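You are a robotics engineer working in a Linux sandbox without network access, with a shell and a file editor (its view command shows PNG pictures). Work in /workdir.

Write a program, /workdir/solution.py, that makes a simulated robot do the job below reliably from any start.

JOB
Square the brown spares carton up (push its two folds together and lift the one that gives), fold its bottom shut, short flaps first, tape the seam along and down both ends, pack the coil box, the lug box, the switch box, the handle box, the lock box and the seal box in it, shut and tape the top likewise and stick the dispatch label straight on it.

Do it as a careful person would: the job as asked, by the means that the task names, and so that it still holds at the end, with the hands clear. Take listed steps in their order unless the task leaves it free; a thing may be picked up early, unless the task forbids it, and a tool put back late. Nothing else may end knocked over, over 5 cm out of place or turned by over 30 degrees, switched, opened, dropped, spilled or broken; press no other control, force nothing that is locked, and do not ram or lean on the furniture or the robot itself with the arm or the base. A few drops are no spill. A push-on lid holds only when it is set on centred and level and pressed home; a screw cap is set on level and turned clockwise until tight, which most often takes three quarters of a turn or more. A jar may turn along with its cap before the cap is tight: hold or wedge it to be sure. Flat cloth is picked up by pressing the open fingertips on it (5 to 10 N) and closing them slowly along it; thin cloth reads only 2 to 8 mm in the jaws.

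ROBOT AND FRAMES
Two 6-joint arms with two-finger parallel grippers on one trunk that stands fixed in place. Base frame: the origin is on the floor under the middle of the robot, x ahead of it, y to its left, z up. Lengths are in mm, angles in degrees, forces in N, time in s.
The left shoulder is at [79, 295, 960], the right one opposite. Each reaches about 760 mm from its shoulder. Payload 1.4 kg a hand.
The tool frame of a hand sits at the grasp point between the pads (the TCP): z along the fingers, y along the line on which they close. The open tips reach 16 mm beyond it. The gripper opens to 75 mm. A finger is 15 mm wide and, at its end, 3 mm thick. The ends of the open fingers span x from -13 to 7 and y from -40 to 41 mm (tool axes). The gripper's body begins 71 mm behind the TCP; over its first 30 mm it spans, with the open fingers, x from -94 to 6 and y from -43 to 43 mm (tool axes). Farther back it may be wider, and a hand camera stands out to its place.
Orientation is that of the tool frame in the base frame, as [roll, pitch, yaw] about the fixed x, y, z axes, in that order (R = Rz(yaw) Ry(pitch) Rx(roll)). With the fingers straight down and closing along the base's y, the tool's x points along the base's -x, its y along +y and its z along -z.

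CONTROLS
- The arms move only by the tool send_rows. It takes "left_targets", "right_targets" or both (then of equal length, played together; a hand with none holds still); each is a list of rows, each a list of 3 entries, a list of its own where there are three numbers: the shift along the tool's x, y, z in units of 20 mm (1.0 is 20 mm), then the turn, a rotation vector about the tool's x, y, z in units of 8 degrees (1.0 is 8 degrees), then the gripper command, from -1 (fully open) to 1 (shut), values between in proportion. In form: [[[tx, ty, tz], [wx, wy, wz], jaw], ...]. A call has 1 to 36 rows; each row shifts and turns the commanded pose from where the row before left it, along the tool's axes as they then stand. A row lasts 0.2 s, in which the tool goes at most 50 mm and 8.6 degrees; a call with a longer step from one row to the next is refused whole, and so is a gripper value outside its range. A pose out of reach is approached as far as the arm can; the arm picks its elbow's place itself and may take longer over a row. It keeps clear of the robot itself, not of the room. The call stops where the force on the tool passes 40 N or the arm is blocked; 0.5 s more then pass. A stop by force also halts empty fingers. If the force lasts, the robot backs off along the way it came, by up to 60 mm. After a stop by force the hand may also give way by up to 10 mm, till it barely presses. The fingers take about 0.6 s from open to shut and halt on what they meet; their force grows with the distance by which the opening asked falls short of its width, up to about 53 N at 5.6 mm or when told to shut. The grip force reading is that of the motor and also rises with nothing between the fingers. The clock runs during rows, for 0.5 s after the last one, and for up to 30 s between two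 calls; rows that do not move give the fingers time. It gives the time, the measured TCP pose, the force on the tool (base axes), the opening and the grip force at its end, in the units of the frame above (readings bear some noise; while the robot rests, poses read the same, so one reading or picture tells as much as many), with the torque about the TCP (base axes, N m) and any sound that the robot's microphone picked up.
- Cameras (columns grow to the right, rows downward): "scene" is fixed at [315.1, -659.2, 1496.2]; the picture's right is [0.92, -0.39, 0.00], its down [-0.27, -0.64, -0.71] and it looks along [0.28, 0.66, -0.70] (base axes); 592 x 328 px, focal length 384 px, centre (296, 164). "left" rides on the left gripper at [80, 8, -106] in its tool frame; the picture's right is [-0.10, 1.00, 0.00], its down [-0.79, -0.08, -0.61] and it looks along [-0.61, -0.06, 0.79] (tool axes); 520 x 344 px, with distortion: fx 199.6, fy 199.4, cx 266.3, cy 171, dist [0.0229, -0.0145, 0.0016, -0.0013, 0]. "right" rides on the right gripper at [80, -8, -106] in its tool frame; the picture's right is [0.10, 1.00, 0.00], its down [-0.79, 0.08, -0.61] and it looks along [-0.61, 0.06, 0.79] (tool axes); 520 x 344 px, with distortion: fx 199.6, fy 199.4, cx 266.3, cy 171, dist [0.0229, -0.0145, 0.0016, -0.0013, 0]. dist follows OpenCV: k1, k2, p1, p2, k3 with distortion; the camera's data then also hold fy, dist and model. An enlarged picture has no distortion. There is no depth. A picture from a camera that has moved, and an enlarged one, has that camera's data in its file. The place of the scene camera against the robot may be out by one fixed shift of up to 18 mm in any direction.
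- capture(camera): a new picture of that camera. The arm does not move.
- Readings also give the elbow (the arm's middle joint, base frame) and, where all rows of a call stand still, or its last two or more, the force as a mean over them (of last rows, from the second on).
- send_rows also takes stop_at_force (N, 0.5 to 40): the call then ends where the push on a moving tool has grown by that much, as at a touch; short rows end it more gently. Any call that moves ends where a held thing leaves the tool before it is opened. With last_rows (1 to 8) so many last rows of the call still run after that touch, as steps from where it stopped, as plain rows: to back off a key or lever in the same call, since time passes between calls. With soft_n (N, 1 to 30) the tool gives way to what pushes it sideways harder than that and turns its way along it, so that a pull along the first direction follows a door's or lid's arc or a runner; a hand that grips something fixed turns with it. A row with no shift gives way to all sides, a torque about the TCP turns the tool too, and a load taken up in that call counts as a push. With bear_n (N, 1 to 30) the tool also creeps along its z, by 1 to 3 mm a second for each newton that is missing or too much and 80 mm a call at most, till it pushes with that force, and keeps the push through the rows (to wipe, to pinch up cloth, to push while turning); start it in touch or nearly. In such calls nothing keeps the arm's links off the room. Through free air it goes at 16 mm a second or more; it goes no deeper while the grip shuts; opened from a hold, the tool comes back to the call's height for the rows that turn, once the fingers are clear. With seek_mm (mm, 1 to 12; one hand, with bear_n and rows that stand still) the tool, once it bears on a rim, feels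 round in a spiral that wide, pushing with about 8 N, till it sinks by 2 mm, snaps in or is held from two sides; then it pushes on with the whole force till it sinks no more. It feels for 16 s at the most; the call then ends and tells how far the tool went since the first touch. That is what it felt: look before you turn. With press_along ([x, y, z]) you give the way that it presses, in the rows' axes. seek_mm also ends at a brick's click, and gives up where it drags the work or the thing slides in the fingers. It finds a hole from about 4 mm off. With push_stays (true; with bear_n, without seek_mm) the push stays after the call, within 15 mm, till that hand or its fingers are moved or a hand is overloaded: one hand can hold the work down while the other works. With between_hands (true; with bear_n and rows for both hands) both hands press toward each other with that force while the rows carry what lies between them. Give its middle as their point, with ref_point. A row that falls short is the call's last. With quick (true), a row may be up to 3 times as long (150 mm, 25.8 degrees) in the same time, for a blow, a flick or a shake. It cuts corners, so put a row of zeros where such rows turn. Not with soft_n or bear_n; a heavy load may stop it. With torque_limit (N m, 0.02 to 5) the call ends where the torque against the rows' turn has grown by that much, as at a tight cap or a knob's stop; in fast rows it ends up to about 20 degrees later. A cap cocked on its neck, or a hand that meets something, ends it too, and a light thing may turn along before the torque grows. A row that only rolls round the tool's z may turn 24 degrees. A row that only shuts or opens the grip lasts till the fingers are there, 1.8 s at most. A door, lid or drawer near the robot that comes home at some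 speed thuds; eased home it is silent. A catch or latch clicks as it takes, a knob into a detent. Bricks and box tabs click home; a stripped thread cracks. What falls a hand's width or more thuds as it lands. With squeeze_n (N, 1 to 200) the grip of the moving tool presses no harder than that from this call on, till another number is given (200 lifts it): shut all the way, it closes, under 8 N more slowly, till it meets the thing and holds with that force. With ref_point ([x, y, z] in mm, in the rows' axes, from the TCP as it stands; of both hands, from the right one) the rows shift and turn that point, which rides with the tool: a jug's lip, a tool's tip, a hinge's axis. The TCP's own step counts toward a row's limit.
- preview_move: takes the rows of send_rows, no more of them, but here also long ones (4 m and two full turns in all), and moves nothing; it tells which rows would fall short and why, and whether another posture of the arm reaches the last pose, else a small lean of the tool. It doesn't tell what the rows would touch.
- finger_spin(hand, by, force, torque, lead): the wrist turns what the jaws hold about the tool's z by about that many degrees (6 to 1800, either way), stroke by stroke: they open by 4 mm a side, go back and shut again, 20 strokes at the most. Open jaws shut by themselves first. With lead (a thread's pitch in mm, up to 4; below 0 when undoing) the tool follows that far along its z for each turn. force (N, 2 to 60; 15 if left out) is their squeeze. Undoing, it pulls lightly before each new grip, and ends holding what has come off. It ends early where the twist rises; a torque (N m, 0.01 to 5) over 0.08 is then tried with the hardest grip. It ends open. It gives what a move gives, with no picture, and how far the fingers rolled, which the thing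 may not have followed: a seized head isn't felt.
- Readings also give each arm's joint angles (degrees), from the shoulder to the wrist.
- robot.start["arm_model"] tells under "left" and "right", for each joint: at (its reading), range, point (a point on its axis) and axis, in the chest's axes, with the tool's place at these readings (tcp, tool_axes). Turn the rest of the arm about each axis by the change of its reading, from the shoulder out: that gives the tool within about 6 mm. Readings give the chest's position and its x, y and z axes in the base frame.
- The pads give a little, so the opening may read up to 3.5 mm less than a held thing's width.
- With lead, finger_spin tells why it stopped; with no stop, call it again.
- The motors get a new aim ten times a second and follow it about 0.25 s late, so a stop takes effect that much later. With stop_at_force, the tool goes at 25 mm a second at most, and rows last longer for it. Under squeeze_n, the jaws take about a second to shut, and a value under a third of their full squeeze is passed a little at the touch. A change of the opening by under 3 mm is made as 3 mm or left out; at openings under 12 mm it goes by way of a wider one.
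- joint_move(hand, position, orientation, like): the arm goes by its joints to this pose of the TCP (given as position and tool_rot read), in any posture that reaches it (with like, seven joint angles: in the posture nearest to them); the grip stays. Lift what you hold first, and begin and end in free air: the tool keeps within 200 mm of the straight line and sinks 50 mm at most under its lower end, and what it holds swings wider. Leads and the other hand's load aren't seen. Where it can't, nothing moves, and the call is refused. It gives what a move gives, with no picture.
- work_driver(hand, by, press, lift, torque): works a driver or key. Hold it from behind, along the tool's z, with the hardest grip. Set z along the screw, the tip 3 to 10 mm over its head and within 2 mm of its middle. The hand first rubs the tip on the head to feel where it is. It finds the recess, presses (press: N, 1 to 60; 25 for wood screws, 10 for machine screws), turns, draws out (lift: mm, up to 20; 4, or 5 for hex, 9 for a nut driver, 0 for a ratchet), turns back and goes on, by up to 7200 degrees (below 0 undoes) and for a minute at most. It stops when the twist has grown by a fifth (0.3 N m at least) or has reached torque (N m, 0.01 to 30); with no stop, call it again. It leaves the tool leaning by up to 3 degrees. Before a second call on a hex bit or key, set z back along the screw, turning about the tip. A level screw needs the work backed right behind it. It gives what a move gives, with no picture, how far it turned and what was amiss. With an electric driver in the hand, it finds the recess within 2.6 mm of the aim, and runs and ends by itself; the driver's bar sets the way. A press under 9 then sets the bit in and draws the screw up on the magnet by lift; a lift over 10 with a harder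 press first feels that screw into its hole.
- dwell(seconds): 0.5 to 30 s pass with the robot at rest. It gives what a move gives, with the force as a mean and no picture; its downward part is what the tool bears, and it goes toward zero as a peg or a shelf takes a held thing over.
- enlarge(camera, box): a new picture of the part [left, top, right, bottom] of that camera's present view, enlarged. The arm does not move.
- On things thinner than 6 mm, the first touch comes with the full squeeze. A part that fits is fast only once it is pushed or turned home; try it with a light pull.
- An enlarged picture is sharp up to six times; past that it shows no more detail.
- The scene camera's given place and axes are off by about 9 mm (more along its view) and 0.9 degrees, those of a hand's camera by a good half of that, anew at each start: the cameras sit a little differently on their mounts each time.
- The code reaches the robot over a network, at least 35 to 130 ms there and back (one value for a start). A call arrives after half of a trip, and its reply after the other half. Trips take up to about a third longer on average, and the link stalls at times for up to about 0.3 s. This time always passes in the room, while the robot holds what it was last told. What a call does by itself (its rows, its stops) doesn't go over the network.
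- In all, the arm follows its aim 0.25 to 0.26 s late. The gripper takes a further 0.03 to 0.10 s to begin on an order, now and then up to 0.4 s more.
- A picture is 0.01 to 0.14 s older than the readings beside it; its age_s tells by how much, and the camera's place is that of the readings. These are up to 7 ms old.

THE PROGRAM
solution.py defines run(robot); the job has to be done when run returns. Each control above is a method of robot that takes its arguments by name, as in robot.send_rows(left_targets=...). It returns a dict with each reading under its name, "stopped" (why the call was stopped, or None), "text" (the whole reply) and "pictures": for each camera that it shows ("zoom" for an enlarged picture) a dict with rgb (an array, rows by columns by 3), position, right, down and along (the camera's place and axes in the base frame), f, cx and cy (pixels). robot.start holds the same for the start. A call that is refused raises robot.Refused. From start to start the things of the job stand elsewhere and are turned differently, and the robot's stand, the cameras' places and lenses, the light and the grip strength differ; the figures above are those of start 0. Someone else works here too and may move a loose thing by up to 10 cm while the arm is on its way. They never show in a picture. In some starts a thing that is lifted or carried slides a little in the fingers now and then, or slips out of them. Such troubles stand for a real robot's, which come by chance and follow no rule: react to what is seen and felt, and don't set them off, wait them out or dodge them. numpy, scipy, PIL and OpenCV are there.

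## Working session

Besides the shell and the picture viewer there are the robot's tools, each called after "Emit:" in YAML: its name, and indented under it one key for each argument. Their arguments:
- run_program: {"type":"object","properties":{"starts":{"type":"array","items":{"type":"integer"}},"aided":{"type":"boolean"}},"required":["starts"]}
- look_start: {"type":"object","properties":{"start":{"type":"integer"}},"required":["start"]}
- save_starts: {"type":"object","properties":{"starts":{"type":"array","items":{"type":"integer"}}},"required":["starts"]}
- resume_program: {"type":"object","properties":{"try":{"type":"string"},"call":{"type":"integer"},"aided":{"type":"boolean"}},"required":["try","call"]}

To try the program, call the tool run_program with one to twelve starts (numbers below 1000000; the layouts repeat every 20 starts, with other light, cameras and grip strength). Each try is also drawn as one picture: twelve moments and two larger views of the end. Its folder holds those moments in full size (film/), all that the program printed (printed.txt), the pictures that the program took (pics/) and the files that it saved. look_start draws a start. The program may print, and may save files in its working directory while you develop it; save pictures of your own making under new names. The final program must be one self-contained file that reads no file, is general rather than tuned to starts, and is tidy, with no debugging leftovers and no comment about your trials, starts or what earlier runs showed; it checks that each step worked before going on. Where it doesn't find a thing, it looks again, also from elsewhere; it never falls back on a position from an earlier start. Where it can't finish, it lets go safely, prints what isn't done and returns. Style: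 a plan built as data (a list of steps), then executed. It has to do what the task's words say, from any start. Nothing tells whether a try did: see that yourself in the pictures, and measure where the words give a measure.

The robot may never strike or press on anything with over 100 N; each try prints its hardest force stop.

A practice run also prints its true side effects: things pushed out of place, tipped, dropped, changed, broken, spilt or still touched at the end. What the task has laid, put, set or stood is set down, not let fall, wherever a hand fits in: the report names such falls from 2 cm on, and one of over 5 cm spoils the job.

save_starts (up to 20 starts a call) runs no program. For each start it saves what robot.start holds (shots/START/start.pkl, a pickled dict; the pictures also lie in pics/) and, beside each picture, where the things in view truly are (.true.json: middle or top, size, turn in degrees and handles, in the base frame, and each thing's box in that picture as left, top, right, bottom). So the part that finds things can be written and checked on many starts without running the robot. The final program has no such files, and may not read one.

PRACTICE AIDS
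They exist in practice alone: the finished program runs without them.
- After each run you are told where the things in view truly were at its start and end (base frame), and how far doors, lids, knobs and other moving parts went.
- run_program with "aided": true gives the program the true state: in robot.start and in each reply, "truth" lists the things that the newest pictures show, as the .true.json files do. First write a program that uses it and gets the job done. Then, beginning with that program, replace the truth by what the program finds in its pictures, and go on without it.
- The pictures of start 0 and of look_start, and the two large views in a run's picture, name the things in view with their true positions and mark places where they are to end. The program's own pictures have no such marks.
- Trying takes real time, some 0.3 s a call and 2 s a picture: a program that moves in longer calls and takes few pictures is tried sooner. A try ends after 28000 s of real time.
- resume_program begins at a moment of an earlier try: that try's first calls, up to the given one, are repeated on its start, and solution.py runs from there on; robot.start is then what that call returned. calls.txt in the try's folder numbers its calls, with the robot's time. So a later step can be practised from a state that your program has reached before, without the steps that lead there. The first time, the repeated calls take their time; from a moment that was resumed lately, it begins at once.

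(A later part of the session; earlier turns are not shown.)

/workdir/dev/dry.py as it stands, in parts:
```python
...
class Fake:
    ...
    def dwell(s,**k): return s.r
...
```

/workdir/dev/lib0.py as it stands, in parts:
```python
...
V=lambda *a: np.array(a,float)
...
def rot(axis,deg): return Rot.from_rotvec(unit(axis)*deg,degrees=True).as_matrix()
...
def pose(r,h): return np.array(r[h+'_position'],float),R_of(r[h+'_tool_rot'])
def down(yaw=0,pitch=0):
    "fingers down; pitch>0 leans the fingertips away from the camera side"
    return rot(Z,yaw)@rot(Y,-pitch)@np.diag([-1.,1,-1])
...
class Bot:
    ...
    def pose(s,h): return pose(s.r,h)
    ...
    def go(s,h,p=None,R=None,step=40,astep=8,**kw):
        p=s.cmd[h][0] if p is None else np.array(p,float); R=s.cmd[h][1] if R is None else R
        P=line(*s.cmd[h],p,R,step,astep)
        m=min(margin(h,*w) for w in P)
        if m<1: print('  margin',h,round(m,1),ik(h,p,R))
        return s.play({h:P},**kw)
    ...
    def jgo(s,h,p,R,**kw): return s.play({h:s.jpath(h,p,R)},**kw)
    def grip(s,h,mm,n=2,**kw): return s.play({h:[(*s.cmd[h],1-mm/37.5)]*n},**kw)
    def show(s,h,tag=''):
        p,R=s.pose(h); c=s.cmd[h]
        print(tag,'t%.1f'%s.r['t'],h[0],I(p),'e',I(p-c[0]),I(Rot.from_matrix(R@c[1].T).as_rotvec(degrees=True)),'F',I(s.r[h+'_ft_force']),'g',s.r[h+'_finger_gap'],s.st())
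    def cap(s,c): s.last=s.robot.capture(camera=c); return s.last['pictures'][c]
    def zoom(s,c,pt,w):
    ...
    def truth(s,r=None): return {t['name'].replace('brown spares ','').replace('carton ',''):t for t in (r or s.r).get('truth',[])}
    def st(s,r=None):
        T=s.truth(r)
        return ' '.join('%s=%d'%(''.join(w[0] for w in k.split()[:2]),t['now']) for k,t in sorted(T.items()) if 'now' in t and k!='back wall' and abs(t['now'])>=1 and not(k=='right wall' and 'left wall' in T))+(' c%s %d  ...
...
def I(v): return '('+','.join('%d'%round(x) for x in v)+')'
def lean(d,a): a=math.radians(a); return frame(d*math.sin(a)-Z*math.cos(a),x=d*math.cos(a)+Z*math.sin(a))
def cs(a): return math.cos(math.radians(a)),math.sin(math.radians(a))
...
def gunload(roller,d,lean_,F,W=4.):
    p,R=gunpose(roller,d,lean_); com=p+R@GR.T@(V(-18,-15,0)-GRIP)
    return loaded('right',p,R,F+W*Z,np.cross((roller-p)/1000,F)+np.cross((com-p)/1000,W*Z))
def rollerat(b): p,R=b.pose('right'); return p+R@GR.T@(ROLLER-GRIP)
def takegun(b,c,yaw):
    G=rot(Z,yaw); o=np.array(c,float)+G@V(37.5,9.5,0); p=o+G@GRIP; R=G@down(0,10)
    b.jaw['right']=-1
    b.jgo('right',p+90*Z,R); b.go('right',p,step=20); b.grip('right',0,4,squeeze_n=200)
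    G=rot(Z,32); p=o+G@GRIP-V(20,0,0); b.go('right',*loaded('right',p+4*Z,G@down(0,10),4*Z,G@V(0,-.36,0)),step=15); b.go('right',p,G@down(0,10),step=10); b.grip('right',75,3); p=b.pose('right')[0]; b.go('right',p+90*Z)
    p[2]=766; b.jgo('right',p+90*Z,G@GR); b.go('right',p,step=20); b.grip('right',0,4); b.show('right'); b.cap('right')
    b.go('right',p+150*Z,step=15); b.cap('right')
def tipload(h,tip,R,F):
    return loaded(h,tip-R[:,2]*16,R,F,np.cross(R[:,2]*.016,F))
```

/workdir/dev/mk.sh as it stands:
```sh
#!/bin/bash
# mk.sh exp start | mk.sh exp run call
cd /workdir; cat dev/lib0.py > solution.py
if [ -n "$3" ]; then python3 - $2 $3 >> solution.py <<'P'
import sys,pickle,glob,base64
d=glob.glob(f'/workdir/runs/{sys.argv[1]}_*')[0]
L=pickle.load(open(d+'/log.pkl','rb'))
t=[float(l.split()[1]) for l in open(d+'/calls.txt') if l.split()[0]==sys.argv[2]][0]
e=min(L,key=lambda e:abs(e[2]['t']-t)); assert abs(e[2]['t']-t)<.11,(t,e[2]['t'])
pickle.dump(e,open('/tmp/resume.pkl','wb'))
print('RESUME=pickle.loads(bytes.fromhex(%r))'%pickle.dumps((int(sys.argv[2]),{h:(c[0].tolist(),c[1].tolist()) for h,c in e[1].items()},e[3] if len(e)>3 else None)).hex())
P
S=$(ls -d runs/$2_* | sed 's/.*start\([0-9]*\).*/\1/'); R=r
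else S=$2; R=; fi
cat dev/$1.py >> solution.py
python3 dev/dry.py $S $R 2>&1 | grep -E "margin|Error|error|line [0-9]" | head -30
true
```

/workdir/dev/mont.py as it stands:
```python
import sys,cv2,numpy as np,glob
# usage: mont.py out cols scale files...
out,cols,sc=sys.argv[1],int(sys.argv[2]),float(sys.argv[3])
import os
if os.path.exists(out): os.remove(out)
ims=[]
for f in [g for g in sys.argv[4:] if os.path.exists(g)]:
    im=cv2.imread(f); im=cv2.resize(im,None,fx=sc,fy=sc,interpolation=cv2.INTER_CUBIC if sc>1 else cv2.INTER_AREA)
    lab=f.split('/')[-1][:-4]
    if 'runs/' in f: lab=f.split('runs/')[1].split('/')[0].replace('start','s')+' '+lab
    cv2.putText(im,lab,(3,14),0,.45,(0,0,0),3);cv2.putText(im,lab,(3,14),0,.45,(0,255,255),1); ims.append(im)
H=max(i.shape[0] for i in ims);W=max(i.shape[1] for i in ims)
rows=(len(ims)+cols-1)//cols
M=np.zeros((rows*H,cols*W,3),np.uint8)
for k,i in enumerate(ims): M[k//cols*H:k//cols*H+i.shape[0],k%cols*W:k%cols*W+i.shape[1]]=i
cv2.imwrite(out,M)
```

Emit:
resume_program:
  try: "021_start7"
  call: 168
  aided: true

```text
start 7: the program ran to its end; ended at 429 s after 35 calls; force stops 0; side effects: spares switch box broken; spares front bottom is still touched; picture: runs/022_start7/film.png
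truly, at the start (base frame, mm): brown spares carton middle [430.0, -90.0, 742.0], turned -90.0 degrees; coil box middle [488.0, 293.0, 759.0], turned -1.0 degrees; brown spares carton inside top [385.0, -90.0, 818.0], turned -90.0 degrees; lug box middle [342.0, 326.0, 757.0], turned 164.0 degrees; switch box middle [434.0, 60.0, 755.0], turned 12.0 degrees; handle box middle [275.0, 266.0, 754.0], turned -1.0 degrees; lock box middle [288.0, 160.0, 753.0], turned 34.0 degrees; seal box middle [414.0, 139.0, 752.0], turned 17.0 degrees; dispatch label middle [590.0, 130.0, 815.0], turned -90.0 degrees; brown spares carton front bottom flap middle [341.0, -90.0, 742.0], turned to 0.0 degrees (shut 90.0, open 0.0); brown spares carton left bottom flap middle [345.0, -55.0, 748.0], turned to 0.0 degrees (shut 90.0, open 0.0); brown spares carton back bottom flap middle [341.0, -240.0, 751.0], turned to 0.0 degrees (shut 90.0, open 0.0); brown spares carton left wall middle [430.0, -55.0, 748.0], turned to 2.0 degrees (shut 90.0, open 0.0); brown spares carton back wall middle [430.0, -240.0, 751.0], turned to 178.0 degrees (shut 90.0, open 0.0); brown spares carton left top flap middle [515.0, -55.0, 748.0], turned to 0.0 degrees (shut 90.0, open 0.0); brown spares carton front top flap middle [519.0, -90.0, 742.0], turned to 0.0 degrees (shut 90.0, open 0.0)
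truly, at the end (base frame, mm): brown spares carton middle [392.0, -110.0, 866.0], turned -68.0 degrees; coil box middle [488.0, 293.0, 759.0], turned -1.0 degrees; brown spares carton inside top [463.0, -81.0, 910.0], turned -68.0 degrees; lug box middle [342.0, 326.0, 757.0], turned 164.0 degrees; switch box middle [434.0, 387.0, 755.0], turned 91.0 degrees; handle box middle [275.0, 266.0, 754.0], turned -1.0 degrees; lock box middle [288.0, 160.0, 753.0], turned 34.0 degrees; seal box middle [394.0, 243.0, 752.0], turned 90.0 degrees; dispatch label middle [590.0, 130.0, 815.0], turned -90.0 degrees; brown spares carton front bottom flap middle [423.0, -97.0, 935.0], turned to 61.2 degrees (shut 90.0, open 0.0); brown spares carton left bottom flap middle [436.0, -15.0, 913.0], turned to 88.5 degrees (shut 90.0, open 0.0); brown spares carton back bottom flap middle [508.0, -67.0, 938.0], turned to 53.0 degrees (shut 90.0, open 0.0); brown spares carton left wall middle [421.0, 21.0, 865.0], turned to 88.6 degrees (shut 90.0, open 0.0); brown spares carton right bottom flap middle [492.0, -151.0, 913.0], turned to 88.2 degrees (shut 90.0, open 0.0); brown spares carton back wall middle [535.0, -56.0, 864.0], turned to 91.4 degrees (shut 90.0, open 0.0); brown spares carton right wall middle [505.0, -187.0, 865.0], turned to 88.6 degrees (shut 90.0, open 0.0)
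truly, parts that move: brown spares carton front bottom flap turns from 90 (shut) to 0 (open) degrees: 0 at the start, -1 to 65.3 on the way, 61.2 at the end; brown spares carton left bottom flap turns from 90 (shut) to 0 (open) degrees: 0 at the start, 0 to 90.7 on the way, 88.5 at the end; brown spares carton back bottom flap turns from 90 (shut) to 0 (open) degrees: 0 at the start, 0 to 90.3 on the way, 53 at the end; brown spares carton left wall turns from 90 (shut) to 0 (open) degrees: 2 at the start, 2 to 92.4 on the way, 88.6 at the end; brown spares carton back wall turns from 90 (shut) to 0 (open) degrees: 178 at the start, 87.6 to 178 on the way, 91.4 at the end; brown spares carton left top flap turns from 90 (shut) to 0 (open) degrees: 0 at the start, -8.3 to 1.3 on the way, -0.8 at the end; brown spares carton front top flap turns from 90 (shut) to 0 (open) degrees: 0 at the start, -1.4 to 14.4 on the way, 1.7 at the end; brown spares carton right bottom flap turns from 90 (shut) to 0 (open) degrees: 87.7 at the start, 87.6 to 91.2 on the way, 88.2 at the end
bb=53 fb=1 lb=88 lt=1 lw=91 rb=87 c(398,-33,866) -99 90
bb=52 bt=7 fb=1 ft=1 lb=88 lt=1 lw=89 rb=87 c(387,-130,868) -59 90
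 t379.9 l (370,-92,977) e (3,9,-2) (1,0,0) F (0,1,1) g 2.4 bb=52 fb=1 ft=1 lb=88 lt=1 lw=89 rb=87 c(387,-130,868) -59 90
3 t382.4 l (369,-90,975) e (24,-21,46) (-7,-8,-1) F (3,-1,9) g 2.4 bb=52 bt=7 fb=2 ft=1 lb=88 lt=1 lw=89 rb=87 c(386,-129,869) -58 90
20 t383.7 l (386,-80,973) e (20,-18,45) (-7,-8,-1) F (-1,0,7) g 2.7 bb=52 bt=7 fb=17 ft=2 lb=88 lt=1 lw=88 rb=88 c(388,-129,869) -57 90
40 t385.3 l (404,-72,963) e (12,-14,44) (-6,-5,-1) F (0,0,6) g 2.7 bb=52 bt=7 fb=38 ft=2 lb=88 lt=1 lw=87 rb=88 c(391,-130,867) -56 90
60 t386.8 l (432,-59,959) e (21,0,57) (-4,-8,1) F (0,5,15) g 2.7 bb=54 bt=14 fb=48 lb=88 lt=1 lw=88 rb=88 c(413,-122,873) -54 94
75 t388.2 l (457,-54,962) e (39,7,72) (-5,-11,3) F (0,4,17) g 2.7 bb=68 bt=13 fb=52 lb=88 lt=-8 lw=91 rb=88 c(417,-121,892) -63 103
bb=53 fb=32 ft=1 lb=87 lw=88 rb=88 c(383,-114,866) -68 90
 t409.4 l (430,-44,950) e (16,-21,45) (-7,-5,-1) F (-1,1,7) g 75.1 bb=70 fb=52 lb=88 lw=88 rb=88 c(384,-114,866) -68 90
 t410.5 l (428,-44,949) e (14,-22,44) (-7,-5,-1) F (-1,-1,6) g 50.2 bb=53 fb=54 lb=88 lw=88 rb=88 c(392,-110,866) -68 91
 t412.7 l (423,-46,943) e (36,-50,98) (-17,-10,-1) F (-3,4,20) g 35.9 bb=53 fb=61 ft=1 lb=88 lw=88 rb=88 c(391,-110,866) -68 91
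12 t424.4 l (423,-47,943) e (25,-39,84) (-14,-7,-1) F (-3,4,18) g 36.2 bb=53 fb=61 ft=1 lb=88 lw=88 rb=88 c(391,-110,866) -68 91
9 t425.5 l (424,-46,944) e (15,-28,69) (-11,-4,-1) F (-2,4,15) g 36.2 bb=53 fb=61 ft=1 lb=88 lw=88 rb=88 c(391,-110,866) -68 91
6 t426.7 l (424,-48,945) e (4,-19,53) (-8,-2,-1) F (-3,3,13) g 36.2 bb=53 fb=61 ft=1 lb=88 lw=88 rb=88 c(391,-110,866) -68 91
12 t428.2 l (423,-47,943) e (25,-39,84) (-14,-8,-1) F (-2,3,16) g 36.2 bb=53 fb=61 ft=1 lb=88 lw=88 rb=88 c(392,-110,866) -68 91
```

```bash
cd /workdir; python3 dev/mont.py pics/m.png 2 1.2 $(ls runs/022_start7/pics/*.png | tail -4)
```

```text
(no output)
```

View /workdir/pics/m.png

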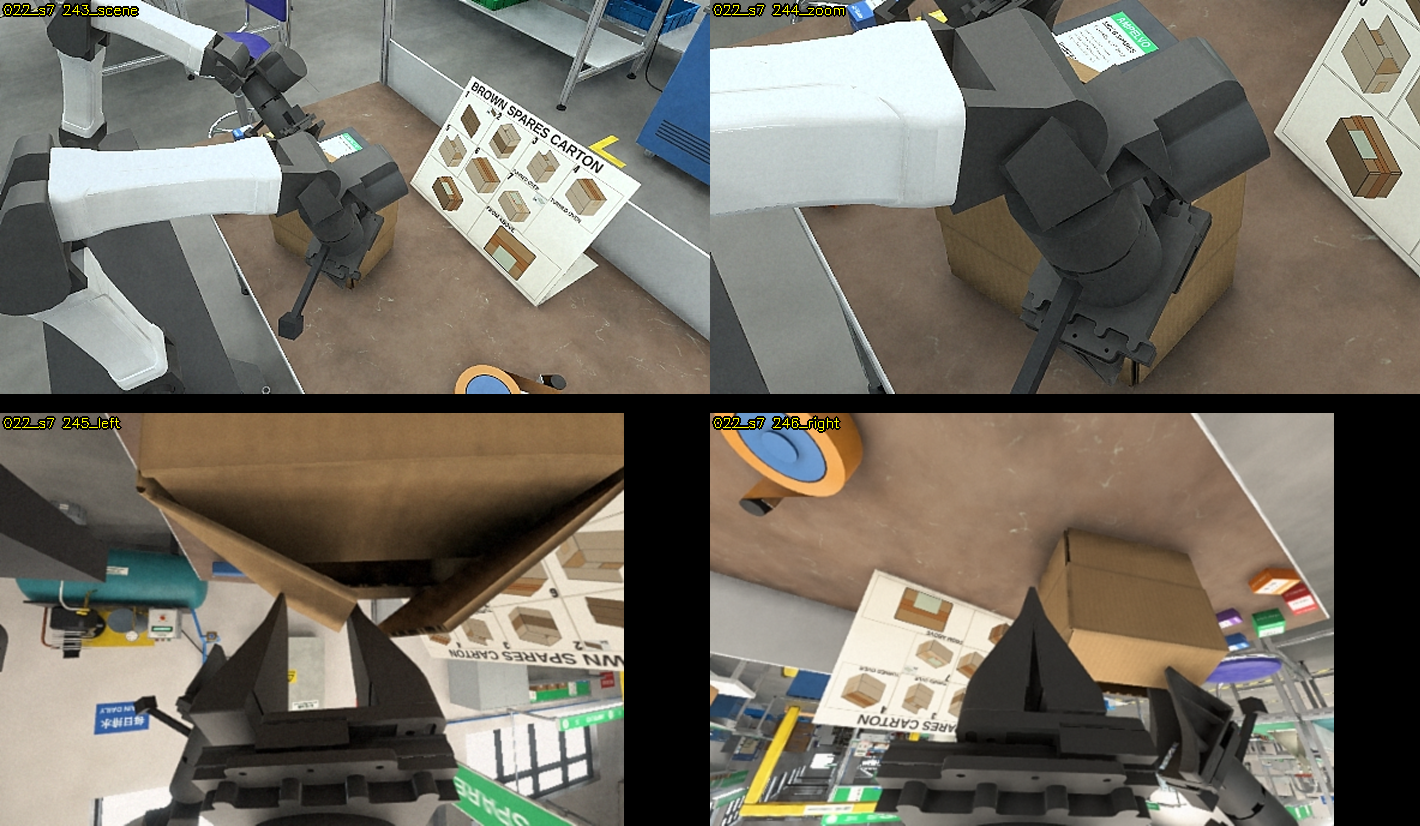

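```bash
cd /workdir; cat dev/e4.py; tail -1 runs/022_start7/calls.txt; cat > dev/e10.py <<'E'
def run(robot):
    b=Bot(robot); fake=robot.__class__.__name__=='Fake'
    c=V(463,-81,866); yaw=-68
    U=lambda: rot(Z,yaw)@X; W=lambda: rot(Z,yaw)@Y
    P=lambda a,bb,z: c+a*U()+bb*W()+z*Z
    def snap(): b.zoom('scene',P(0,0,0),600)
    def upd():
        nonlocal c,yaw
        b.cap('right'); T=b.truth(b.last); print(b.st(b.last))
        if not fake: yaw=T['carton']['yaw']; c=np.array(T['carton']['centre'])+76*W(); c[2]=866
    b.go('left',*b.pose('left'),step=15); b.go('left',b.cmd['left'][0]+80*Z,step=15); upd()
    R=lean(-U(),-45)
    def hand(al,F,up=0,out=0):
        c_,s_=cs(al); f=W()*c_-Z*s_
        return tipload('left',P(-10,-75,50.5)+60*(Z*c_+W()*s_)-f*(4+out)+up*Z,R,-Z*F)
    b.jaw['left']=1; b.go('left',*hand(37,0,50)); b.go('left',*hand(37,0),step=12)
    for al in (45,70,90): b.go('left',*hand(al,12),step=8); b.show('left',al)
    robot.dwell(seconds=10); b.go('left',*hand(70,0),step=10); b.go('left',*hand(70,0,70),step=15); upd()
    H=lambda z,F=0: tipload('left',P(-50,0,52+z),R,-F*Z)
    b.jaw['left']=1-60/37.5; b.go('left',*H(80)); b.go('left',*H(35),step=12); b.go('left',*H(20,10),step=10); b.show('left')
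    b.jaw['left']=1-40/37.5; b.go('left',*H(0,18),step=10); b.show('left'); robot.dwell(seconds=10)
    for F in (12,9,6,14): b.go('left',*H(0,F),step=10); b.show('left',F)
    upd(); b.cap('left')
    takegun(b,V(464,-546,769),10); b.grip('right',0,1)
E
dev/mk.sh e10 022 203
```

```text
def run(robot):
    b=Bot(robot)
    takegun(b,(464,-546,769),10)
    b.jgo('right',*gunload(V(430,-330,800),Y,20,0*Z)); b.show('right'); b.cap('right'); print(rollerat(b))
    RL=down(-80,20); b.jgo('left',V(430,-10,830),RL); b.go('left',*loaded('left',V(430,-10,768),RL,-10*Z),step=15); b.show('left'); b.cap('left')
    def to(y,z,l,F): b.go('right',*gunload(V(430,y,z),Y,l,V(*F)),step=10,astep=4); b.show('right',I(rollerat(b)))
    to(-330,765,20,(0,0,0)); to(-330,765,20,(0,0,-8)); b.cap('right')
    for y in(-300,-260,-220,-180): to(y,765,20,(0,0,-8))
    b.cap('right'); b.zoom("scene",V(430,-230,790),400)
    to(-180,765,20,(0,0,0)); to(-175,800,20,(0,0,0)); to(-170,830,20,(0,0,0));b.zoom("scene",rollerat(b)-30*Y,300)
    for l in (0,-15,-30,-45): to(-170,830,l,(0,0,0)); b.zoom("scene",rollerat(b)-30*Y,300)
    to(-150,870,-45,(0,0,0)); b.zoom("scene",rollerat(b)-30*Y,400); b.cap('scene')
203 429.2 s send_rows
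```

Emit:
resume_program:
  try: "022_start7"
  call: 203
  aided: true

```text
start 7: the program ran to its end; ended at 502 s after 37 calls; force stops 0; side effects: spares switch box broken; spares front bottom is still touched; spares gun is still touched; spares back bottom is still touched; picture: runs/023_start7/film.png
truly, at the start (base frame, mm): brown spares carton middle [430.0, -90.0, 742.0], turned -90.0 degrees; coil box middle [488.0, 293.0, 759.0], turned -1.0 degrees; brown spares carton inside top [385.0, -90.0, 818.0], turned -90.0 degrees; lug box middle [342.0, 326.0, 757.0], turned 164.0 degrees; switch box middle [434.0, 60.0, 755.0], turned 12.0 degrees; handle box middle [275.0, 266.0, 754.0], turned -1.0 degrees; lock box middle [288.0, 160.0, 753.0], turned 34.0 degrees; seal box middle [414.0, 139.0, 752.0], turned 17.0 degrees; dispatch label middle [590.0, 130.0, 815.0], turned -90.0 degrees; brown spares carton front bottom flap middle [341.0, -90.0, 742.0], turned to 0.0 degrees (shut 90.0, open 0.0); brown spares carton left bottom flap middle [345.0, -55.0, 748.0], turned to 0.0 degrees (shut 90.0, open 0.0); brown spares carton back bottom flap middle [341.0, -240.0, 751.0], turned to 0.0 degrees (shut 90.0, open 0.0); brown spares carton left wall middle [430.0, -55.0, 748.0], turned to 2.0 degrees (shut 90.0, open 0.0); brown spares carton back wall middle [430.0, -240.0, 751.0], turned to 178.0 degrees (shut 90.0, open 0.0); brown spares carton left top flap middle [515.0, -55.0, 748.0], turned to 0.0 degrees (shut 90.0, open 0.0); brown spares carton front top flap middle [519.0, -90.0, 742.0], turned to 0.0 degrees (shut 90.0, open 0.0)
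truly, at the end (base frame, mm): brown spares carton middle [426.0, -111.0, 866.0], turned -66.0 degrees; coil box middle [488.0, 293.0, 759.0], turned -1.0 degrees; brown spares carton inside top [497.0, -80.0, 910.0], turned -66.0 degrees; lug box middle [342.0, 326.0, 757.0], turned 164.0 degrees; switch box middle [434.0, 387.0, 755.0], turned 91.0 degrees; handle box middle [275.0, 266.0, 754.0], turned -1.0 degrees; lock box middle [288.0, 160.0, 753.0], turned 34.0 degrees; seal box middle [394.0, 243.0, 752.0], turned 90.0 degrees; dispatch label middle [590.0, 130.0, 815.0], turned -90.0 degrees; brown spares carton left bottom flap middle [468.0, -11.0, 913.0], turned to 88.6 degrees (shut 90.0, open 0.0); brown spares carton front bottom flap middle [461.0, -96.0, 925.0], turned to 77.0 degrees (shut 90.0, open 0.0); brown spares carton left wall middle [451.0, 24.0, 865.0], turned to 91.0 degrees (shut 90.0, open 0.0); brown spares carton back bottom flap middle [537.0, -59.0, 935.0], turned to 58.2 degrees (shut 90.0, open 0.0); blue tape gun middle [447.0, -559.0, 885.0], turned 32.0 degrees; brown spares carton back wall middle [566.0, -47.0, 864.0], turned to 89.0 degrees (shut 90.0, open 0.0); brown spares carton right bottom flap middle [525.0, -146.0, 913.0], turned to 89.1 degrees (shut 90.0, open 0.0)
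truly, parts that move: brown spares carton front bottom flap turns from 90 (shut) to 0 (open) degrees: 0 at the start, 0 to 77 on the way, 77 at the end; brown spares carton left bottom flap turns from 90 (shut) to 0 (open) degrees: 0 at the start, 0 to 90.7 on the way, 88.6 at the end; brown spares carton back bottom flap turns from 90 (shut) to 0 (open) degrees: 0 at the start, 0 to 90.3 on the way, 58.2 at the end; brown spares carton left wall turns from 90 (shut) to 0 (open) degrees: 2 at the start, 2 to 92.4 on the way, 91 at the end; brown spares carton back wall turns from 90 (shut) to 0 (open) degrees: 178 at the start, 87.6 to 178 on the way, 89 at the end; brown spares carton left top flap turns from 90 (shut) to 0 (open) degrees: 0 at the start, 0 to 0 on the way, 0 at the end; brown spares carton front top flap turns from 90 (shut) to 0 (open) degrees: 0 at the start, -5.1 to 1.5 on the way, -5.1 at the end; brown spares carton right bottom flap turns from 90 (shut) to 0 (open) degrees: 87.7 at the start, 87.6 to 90.4 on the way, 89.1 at the end
bb=52 fb=36 ft=1 lb=88 lw=89 rb=87 c(385,-114,866) -68 90
45 t438.8 l (383,-61,932) e (3,-23,32) (-6,-2,-2) F (-2,-1,6) g 0.0 bb=52 fb=37 ft=-1 lb=88 lw=88 rb=88 c(394,-107,866) -68 91
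70 t440.1 l (388,-59,930) e (-4,-26,52) (-8,-2,-2) F (-5,3,12) g 0.0 bb=52 fb=37 ft=-4 lb=88 lw=88 rb=88 c(399,-105,866) -68 91
90 t441.3 l (390,-59,929) e (-5,-29,70) (-9,-1,-3) F (-7,4,20) g 0.0 bb=52 fb=37 ft=-5 lb=88 lw=88 rb=88 c(400,-105,866) -68 91
bb=52 fb=36 lb=88 lw=91 rb=87 c(418,-114,866) -66 90
 t461.2 l (454,-24,946) e (22,-26,56) (-8,-8,-1) F (0,0,8) g 59.9 bb=76 fb=62 ft=-2 lb=89 lw=91 rb=88 c(421,-113,866) -66 90
 t463.4 l (448,-21,932) e (50,-51,100) (-16,-14,-1) F (-2,2,22) g 40.5 bb=58 fb=76 ft=-4 lb=88 lw=90 rb=89 c(425,-112,866) -66 91
12 t475.5 l (452,-23,936) e (30,-33,76) (-11,-9,0) F (-4,2,16) g 40.2 bb=58 fb=76 ft=-4 lb=88 lw=91 rb=89 c(425,-111,866) -66 91
9 t476.6 l (452,-23,936) e (18,-23,61) (-9,-6,0) F (-4,2,14) g 40.2 bb=58 fb=76 ft=-4 lb=88 lw=91 rb=89 c(425,-111,866) -66 91
6 t477.8 l (453,-24,938) e (9,-15,45) (-6,-3,0) F (-3,2,11) g 40.2 bb=57 fb=76 ft=-4 lb=88 lw=91 rb=89 c(425,-111,866) -66 91
14 t479.6 l (452,-24,935) e (37,-40,86) (-13,-11,-1) F (-2,1,18) g 40.2 bb=58 fb=76 ft=-5 lb=88 lw=91 rb=89 c(426,-111,866) -66 91
bb=58 fb=76 ft=-5 lb=88 lw=91 rb=89 c(426,-111,866) -66 91
 t498.6 r (400,-610,768) e (-1,0,2) (0,1,0) F (0,0,2) g 21.9 bb=58 fb=76 lb=88 lw=91 rb=89 c(426,-111,866) -66 91
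```

```bash
cd /workdir; tail -1 runs/023_start7/calls.txt; cat > dev/e11.py <<'E'
def run(robot):
    b=Bot(robot); fake=robot.__class__.__name__=='Fake'
    c=V(497,-80,866); yaw=-66
    U=lambda: rot(Z,yaw)@X; W=lambda: rot(Z,yaw)@Y
    P=lambda a,bb,z: c+a*U()+bb*W()+z*Z
    loc=lambda p: I(rot(Z,-yaw)@(p-c))
    def upd():
        nonlocal c,yaw
        b.cap('scene'); T=b.truth(b.last); print(b.st(b.last))
        if not fake: yaw=T['carton']['yaw']; c=np.array(T['carton']['centre'])+76*W(); c[2]=866
    b.go('left',*b.pose('left'),step=15); b.go('left',b.cmd['left'][0]+70*Z,step=15); upd()
    R=lean(-U(),-38)
    H=lambda z,F=0: tipload('left',P(-60,3,52+z),R,-F*Z)
    b.jaw['left']=-1; b.go('left',*H(70)); b.go('left',*H(35),step=12); b.go('left',*H(20,10),step=10); b.show('left')
    b.go('left',*H(0,22),step=10); b.show('left'); b.grip('left',60); b.show('left',loc(b.pose('left')[0])); robot.dwell(seconds=10)
    for F in (14,10,18): b.go('left',*H(0,F),step=10); b.show('left',F)
    upd(); d=-U()
    def to(a,z,l,F): b.go('right',*gunload(P(a,0,z),d,l,F),step=10,astep=4); print(loc(rollerat(b)),I(rot(Z,-yaw)@b.r['right_ft_force']),b.st())
    def snap(): b.zoom('scene',rollerat(b),350); b.cap('left')
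    b.jgo('right',*gunload(P(220,0,0),d,-20,0*Z))
    to(130,0,-22,0*Z); snap(); to(123,0,-22,4*d); to(123,25,-22,4*d); snap(); to(123,50,-22,4*d); to(119,61,-15,4*d-4*Z);  to(105,64,0,3*d-8*Z); snap()
    for a in (70,30): to(a,64,10,3*d-8*Z)
    snap(); to(20,100,10,0*Z); snap(); b.grip('right',0,1)
E
dev/mk.sh e11 023 240
```

```text
240 502.0 s send_rows
  margin none right [ 631.3 -374.3 1053.9]
  margin right None
  File "/workdir/dev/dry.py", line 30, in <module>
  File "/workdir/solution.py", line 179, in run
  File "/workdir/solution.py", line 114, in jgo
  File "/workdir/solution.py", line 111, in jpath
TypeError: unsupported operand type(s) for -: 'NoneType' and 'float'
```

```bash
cd /workdir; sed -i "s/P(220,0,0),d,-20/P(200,-70,0),d,-15/; s/    to(130,0,-22,0\*Z)/    to(150,0,-15,0*Z); to(130,0,-22,0*Z)/" dev/e11.py; dev/mk.sh e11 023 240
```

```text
(no output)
```

Emit:
resume_program:
  try: "023_start7"
  call: 240
  aided: true

```text
start 7: the program ran to its end; ended at 552 s after 36 calls; force stops 0; side effects: spares switch box broken; spares back bottom is still touched; spares front bottom is still touched; spares gun is still touched; picture: runs/024_start7/film.png
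truly, at the start (base frame, mm): brown spares carton middle [430.0, -90.0, 742.0], turned -90.0 degrees; coil box middle [488.0, 293.0, 759.0], turned -1.0 degrees; brown spares carton inside top [385.0, -90.0, 818.0], turned -90.0 degrees; lug box middle [342.0, 326.0, 757.0], turned 164.0 degrees; switch box middle [434.0, 60.0, 755.0], turned 12.0 degrees; handle box middle [275.0, 266.0, 754.0], turned -1.0 degrees; lock box middle [288.0, 160.0, 753.0], turned 34.0 degrees; seal box middle [414.0, 139.0, 752.0], turned 17.0 degrees; dispatch label middle [590.0, 130.0, 815.0], turned -90.0 degrees; brown spares carton front bottom flap middle [341.0, -90.0, 742.0], turned to 0.0 degrees (shut 90.0, open 0.0); brown spares carton left bottom flap middle [345.0, -55.0, 748.0], turned to 0.0 degrees (shut 90.0, open 0.0); brown spares carton back bottom flap middle [341.0, -240.0, 751.0], turned to 0.0 degrees (shut 90.0, open 0.0); brown spares carton left wall middle [430.0, -55.0, 748.0], turned to 2.0 degrees (shut 90.0, open 0.0); brown spares carton back wall middle [430.0, -240.0, 751.0], turned to 178.0 degrees (shut 90.0, open 0.0); brown spares carton left top flap middle [515.0, -55.0, 748.0], turned to 0.0 degrees (shut 90.0, open 0.0); brown spares carton front top flap middle [519.0, -90.0, 742.0], turned to 0.0 degrees (shut 90.0, open 0.0)
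truly, at the end (base frame, mm): brown spares carton middle [421.0, -107.0, 866.0], turned -66.0 degrees; coil box middle [488.0, 293.0, 759.0], turned -1.0 degrees; brown spares carton inside top [491.0, -76.0, 910.0], turned -66.0 degrees; lug box middle [342.0, 326.0, 757.0], turned 164.0 degrees; switch box middle [434.0, 387.0, 755.0], turned 91.0 degrees; handle box middle [275.0, 266.0, 754.0], turned -1.0 degrees; lock box middle [288.0, 160.0, 753.0], turned 34.0 degrees; seal box middle [394.0, 243.0, 752.0], turned 90.0 degrees; dispatch label middle [590.0, 130.0, 815.0], turned -90.0 degrees; brown spares carton left bottom flap middle [462.0, -10.0, 912.0], turned to 90.2 degrees (shut 90.0, open 0.0); brown spares carton left wall middle [447.0, 25.0, 866.0], turned to 89.2 degrees (shut 90.0, open 0.0); brown spares carton front bottom flap middle [456.0, -92.0, 916.0], turned to 90.3 degrees (shut 90.0, open 0.0); brown spares carton back bottom flap middle [528.0, -62.0, 916.0], turned to 90.3 degrees (shut 90.0, open 0.0); blue tape gun middle [508.0, -110.0, 1107.0], turned -48.0 degrees; brown spares carton back wall middle [562.0, -47.0, 865.0], turned to 90.8 degrees (shut 90.0, open 0.0); brown spares carton right bottom flap middle [522.0, -144.0, 912.0], turned to 90.2 degrees (shut 90.0, open 0.0)
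truly, parts that move: brown spares carton front bottom flap turns from 90 (shut) to 0 (open) degrees: 0 at the start, 0 to 90.3 on the way, 90.3 at the end; brown spares carton left bottom flap turns from 90 (shut) to 0 (open) degrees: 0 at the start, 0 to 90.2 on the way, 90.2 at the end; brown spares carton back bottom flap turns from 90 (shut) to 0 (open) degrees: 0 at the start, 0 to 90.3 on the way, 90.3 at the end; brown spares carton left wall turns from 90 (shut) to 0 (open) degrees: 2 at the start, 2 to 91.5 on the way, 89.2 at the end; brown spares carton back wall turns from 90 (shut) to 0 (open) degrees: 178 at the start, 88.5 to 178 on the way, 90.8 at the end; brown spares carton left top flap turns from 90 (shut) to 0 (open) degrees: 0 at the start, -0.8 to 0 on the way, -0.8 at the end; brown spares carton front top flap turns from 90 (shut) to 0 (open) degrees: 0 at the start, -5.1 to 1.7 on the way, -3.1 at the end; brown spares carton right bottom flap turns from 90 (shut) to 0 (open) degrees: 88.2 at the start, 87.6 to 90.2 on the way, 90.2 at the end
bb=53 fb=44 lb=88 lw=89 rb=87 c(417,-110,866) -66 90
 t510.5 l (454,-10,946) e (21,-22,48) (-7,-7,-1) F (0,0,11) g 74.8 bb=74 fb=66 lb=88 lw=89 rb=88 c(417,-110,866) -66 90
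 t513.0 l (452,-6,926) e (64,-55,97) (-17,-17,-1) F (0,2,23) g 74.5 bb=90 fb=90 lb=90 lw=89 rb=90 c(417,-110,866) -66 90
(-80,-3,60) t514.2 l (451,-7,926) e (63,-57,96) (-17,-17,-1) F (-1,0,23) g 61.3 bb=90 fb=90 lb=90 lw=89 rb=90 c(420,-108,866) -66 90
14 t526.3 l (453,-10,930) e (35,-35,69) (-11,-10,-1) F (-1,2,15) g 61.0 bb=90 fb=90 lb=90 lw=89 rb=90 c(421,-108,866) -66 90
10 t527.4 l (454,-11,931) e (23,-24,53) (-8,-7,-1) F (-2,1,11) g 61.0 bb=90 fb=90 lb=90 lw=89 rb=90 c(421,-108,866) -66 90
18 t529.2 l (453,-8,928) e (50,-45,84) (-14,-14,-1) F (0,1,19) g 60.8 bb=90 fb=90 lb=90 lw=89 rb=90 c(421,-108,866) -66 90
bb=90 fb=90 lb=90 lw=89 rb=90 c(421,-108,866) -66 90
(149,-6,0) (-1,-1,-5) bb=90 fb=90 lb=90 lw=89 rb=90 c(421,-108,866) -66 90
(130,-5,0) (-1,-1,-4) bb=90 fb=90 lb=90 lw=89 rb=90 c(421,-108,866) -66 90
(123,-3,-1) (6,2,-4) bb=90 fb=90 lb=90 lw=89 rb=90 c(421,-108,866) -66 90
  !! 540.3 ['rip']
(122,-4,24) (3,0,-5) bb=90 fb=90 lb=90 lw=89 rb=90 c(421,-108,866) -66 90
  !! 541.7 ['rip']
(122,-4,47) (2,-2,-4) bb=90 fb=90 lb=90 lw=89 rb=90 c(421,-108,866) -66 90
(123,-14,36) (4,2,-3) bb=90 fb=90 lb=90 lw=89 rb=90 c(421,-108,866) -66 90
(121,-49,17) (5,1,-3) bb=90 fb=90 lb=90 lw=89 rb=90 c(421,-108,866) -66 90
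(118,-54,20) (7,2,-3) bb=90 fb=90 lb=90 lw=89 rb=90 c(421,-108,866) -66 90
(110,-60,25) (9,-1,-2) bb=90 fb=90 lb=90 lw=89 rb=90 c(420,-107,867) -66 90
  !! 551.2 ['snap']
(16,-2,100) (0,2,-2) bb=90 fb=90 lb=90 lw=89 rb=90 c(421,-107,866) -66 91
```

```bash
cd /workdir; python3 dev/mont.py pics/m.png 4 0.8 $(ls runs/024_start7/pics/*.png | tail -10)
```

```text
(no output)
```

View /workdir/pics/m.png

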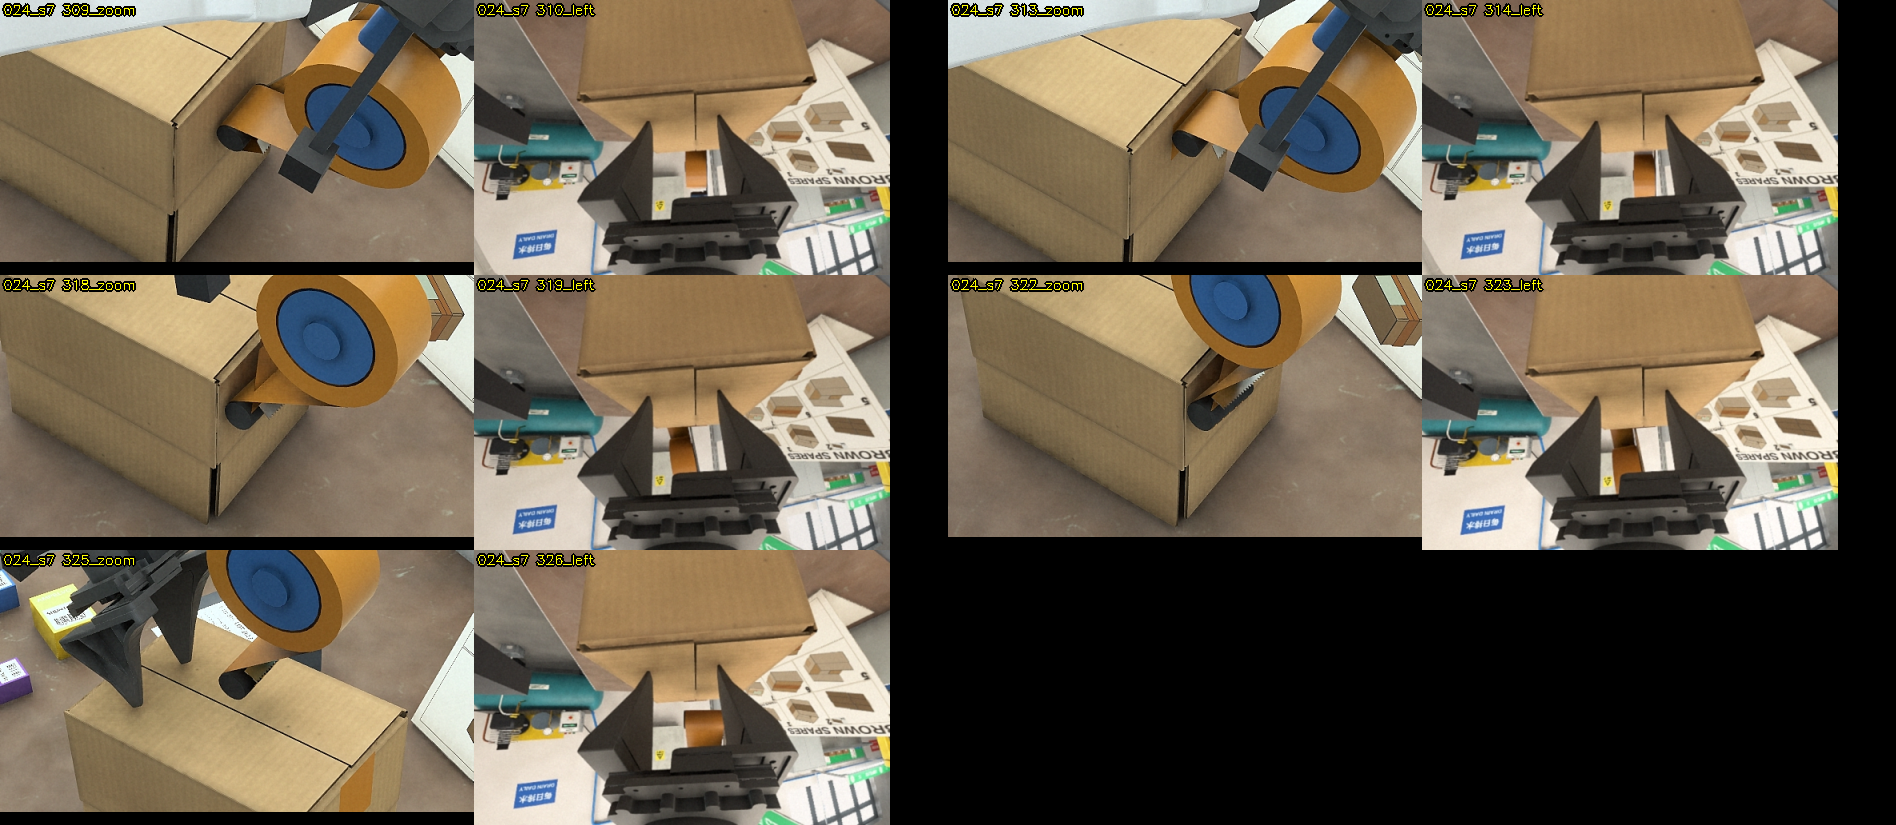

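```bash
cd /workdir; grep -E " 54[0-3]\." runs/024_start7/calls.txt; cat > dev/e12.py <<'E'
def run(robot):
    b=Bot(robot); fake=robot.__class__.__name__=='Fake'
    c=V(491,-77,866); yaw=-66
    U=lambda: rot(Z,yaw)@X; W=lambda: rot(Z,yaw)@Y
    P=lambda a,bb,z: c+a*U()+bb*W()+z*Z
    loc=lambda p: I(rot(Z,-yaw)@(p-c))
    d=-U()
    def to(a,z,l,F): b.go('right',*gunload(P(a,0,z),d,l,F),step=10,astep=4); print(loc(rollerat(b)),I(rot(Z,-yaw)@b.r['right_ft_force']),b.st())
    def snap(): b.zoom('scene',rollerat(b)-40*d,400)
    to(123,64,-22,2*d); to(112,66,-20,1*d); to(100,65,-15,1*d); to(100,64,-15,1*d-6*Z); snap()
    for a in (60,20,-20): to(a,64,0,2*d-6*Z)
    snap()
    b.go('left',*b.pose('left'),step=15); b.go('left',b.cmd['left'][0]+50*Z,step=15); b.show('left'); b.jgo('left',V(470,200,900),down(-70,45)); b.cap('left'); snap()
    to(-60,64,30,2*d-6*Z); to(-100,64,60,2*d-6*Z); b.cap('left'); snap(); to(-110,64,65,2*d-3*Z); to(-120,61,70,0*d-2*Z); to(-123,50,70,-1*d-2*Z); b.cap('left')
    to(-123,30,70,-1*d-2*Z); to(-123,0,70,-1*d-2*Z); b.cap('left'); snap()
    for a in (-135,-150,-170,-200): to(a,0,70,0*Z)
    b.cap('left'); snap(); b.grip('right',0,1)
E
dev/mk.sh e12 024 $(grep " 541.7 s send" runs/024_start7/calls.txt | cut -d' ' -f1)
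```

```text
261 540.3 s send_rows
262 540.5 s enlarge
263 540.5 s capture
264 541.7 s send_rows
265 542.9 s send_rows
  margin none right [ 385.1  168.2 1064.6]
  margin right -99 None
  margin none right [ 376.5  187.5 1049.5]
  margin right -99 None
  margin none right [ 368.5  205.5 1030.5]
  margin right -99 None
  margin none right [ 367.3  208.3 1019.5]
  margin right -99 None
  margin none right [367.3 208.3 999.5]
  margin right -99 None
  margin none right [367.3 208.3 969.5]
  margin right -99 None
  margin none right [362.4 219.2 969.5]
  margin right -99 None
  margin none right [356.3 232.9 969.5]
  margin right -99 None
  margin none right [348.2 251.2 969.5]
  margin right -99 None
  margin none right [336.  278.6 969.5]
  margin right -99 None
```

```bash
cd /workdir; python3 - <<'E'
s=open('dev/e12.py').read()
s=s.replace("to(-60,64,30","to(-60,64,20").replace("64,60,","64,35,").replace(",65,2*d-3",",38,2*d-3").replace(",70,",",38,").replace("(-135,-150,-170,-200): to(a,0,38","(-135,-150,-170,-200): to(a,0,38+(a+135)*.5")
open('dev/e12.py','w').write(s)
E
dev/mk.sh e12 024 264
```

```text
  margin none right [ 414.6  102.  1122.6]
  margin right -99 None
  margin none right [ 406.5  120.2 1117.4]
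  margin right -99 None
  margin none right [ 402.4  129.3 1114.4]
  margin right -99 None
  margin none right [ 401.2  132.1 1103.4]
  margin right -99 None
  margin none right [ 401.2  132.1 1083.4]
  margin right -99 None
  margin right -99 [ 65.5  48.2  36.1  55.8 -56.7  -1. ]
```

```bash
cd /workdir; grep -E " 529\." runs/024_start7/calls.txt; cat > dev/e12.py <<'E'
def run(robot):
    b=Bot(robot); fake=robot.__class__.__name__=='Fake'
    c=V(491,-77,866); yaw=-66
    U=lambda: rot(Z,yaw)@X; W=lambda: rot(Z,yaw)@Y
    P=lambda a,bb,z: c+a*U()+bb*W()+z*Z
    loc=lambda p: I(rot(Z,-yaw)@(p-c))
    def upd():
        nonlocal c,yaw
        b.cap('left'); b.cap('scene'); T=b.truth(b.last); print(b.st(b.last))
        if not fake: yaw=T['carton']['yaw']; c=np.array(T['carton']['centre'])+76*W(); c[2]=866
    R=lean(-U(),-45)
    H=lambda F,G=0: tipload('left',P(-68,0,52),R,-F*Z+G*U())
    b.go('left',*H(9)); c=P(90,-25,0); b.go('left',*H(9,4),step=8); b.go('left',*H(9),step=8); upd(); b.go('left',*H(16),step=8); b.show('left'); upd()
    d=-U()
    def to(a,z,l,F,s=0): b.go('right',*gunload(P(a,s+4,z),d,l,F),step=10,astep=4); print(loc(rollerat(b)),I(rot(Z,-yaw)@b.r['right_ft_force']),b.st())
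    def snap(): b.zoom('scene',rollerat(b)-40*d,400)
    b.jgo('right',*gunload(P(200,-70,0),d,-5,0*Z))
    to(140,0,-5,0*Z); to(123,0,-5,3*d); to(123,50,-5,3*d)
    to(123,64,-5,2*d); to(112,66,0,1*d); to(100,65,0,1*d); to(100,64,0,1*d-6*Z); snap()
    for a,s in ((60,6),(20,12),(-20,18)): to(a,64,0,2*d-6*Z,s)
    snap()
    b.go('left',*b.pose('left'),step=15); b.go('left',b.cmd['left'][0]+50*Z+50*d,step=15); b.show('left'); b.jgo('left',V(490,160,900),down(-80,45)); b.cap('left'); snap()
    to(-60,64,20,2*d-6*Z,10); to(-100,64,40,2*d-6*Z); b.cap('left'); snap(); to(-110,64,42,2*d-3*Z); to(-120,61,45,0*d-2*Z); to(-123,50,45,-1*d-2*Z); b.cap('left')
    to(-123,30,45,-1*d-2*Z); to(-123,0,45,-1*d-2*Z); b.cap('left'); snap()
    for a in (-135,-150,-170,-200): to(a,0,45+(a+135)*.5,0*Z)
    b.cap('left'); snap(); b.grip('right',0,1)
E
dev/mk.sh e12 024 $(grep " 529.2 s send" runs/024_start7/calls.txt | cut -d' ' -f1)
```

```text
252 529.2 s send_rows
253 529.2 s capture
```

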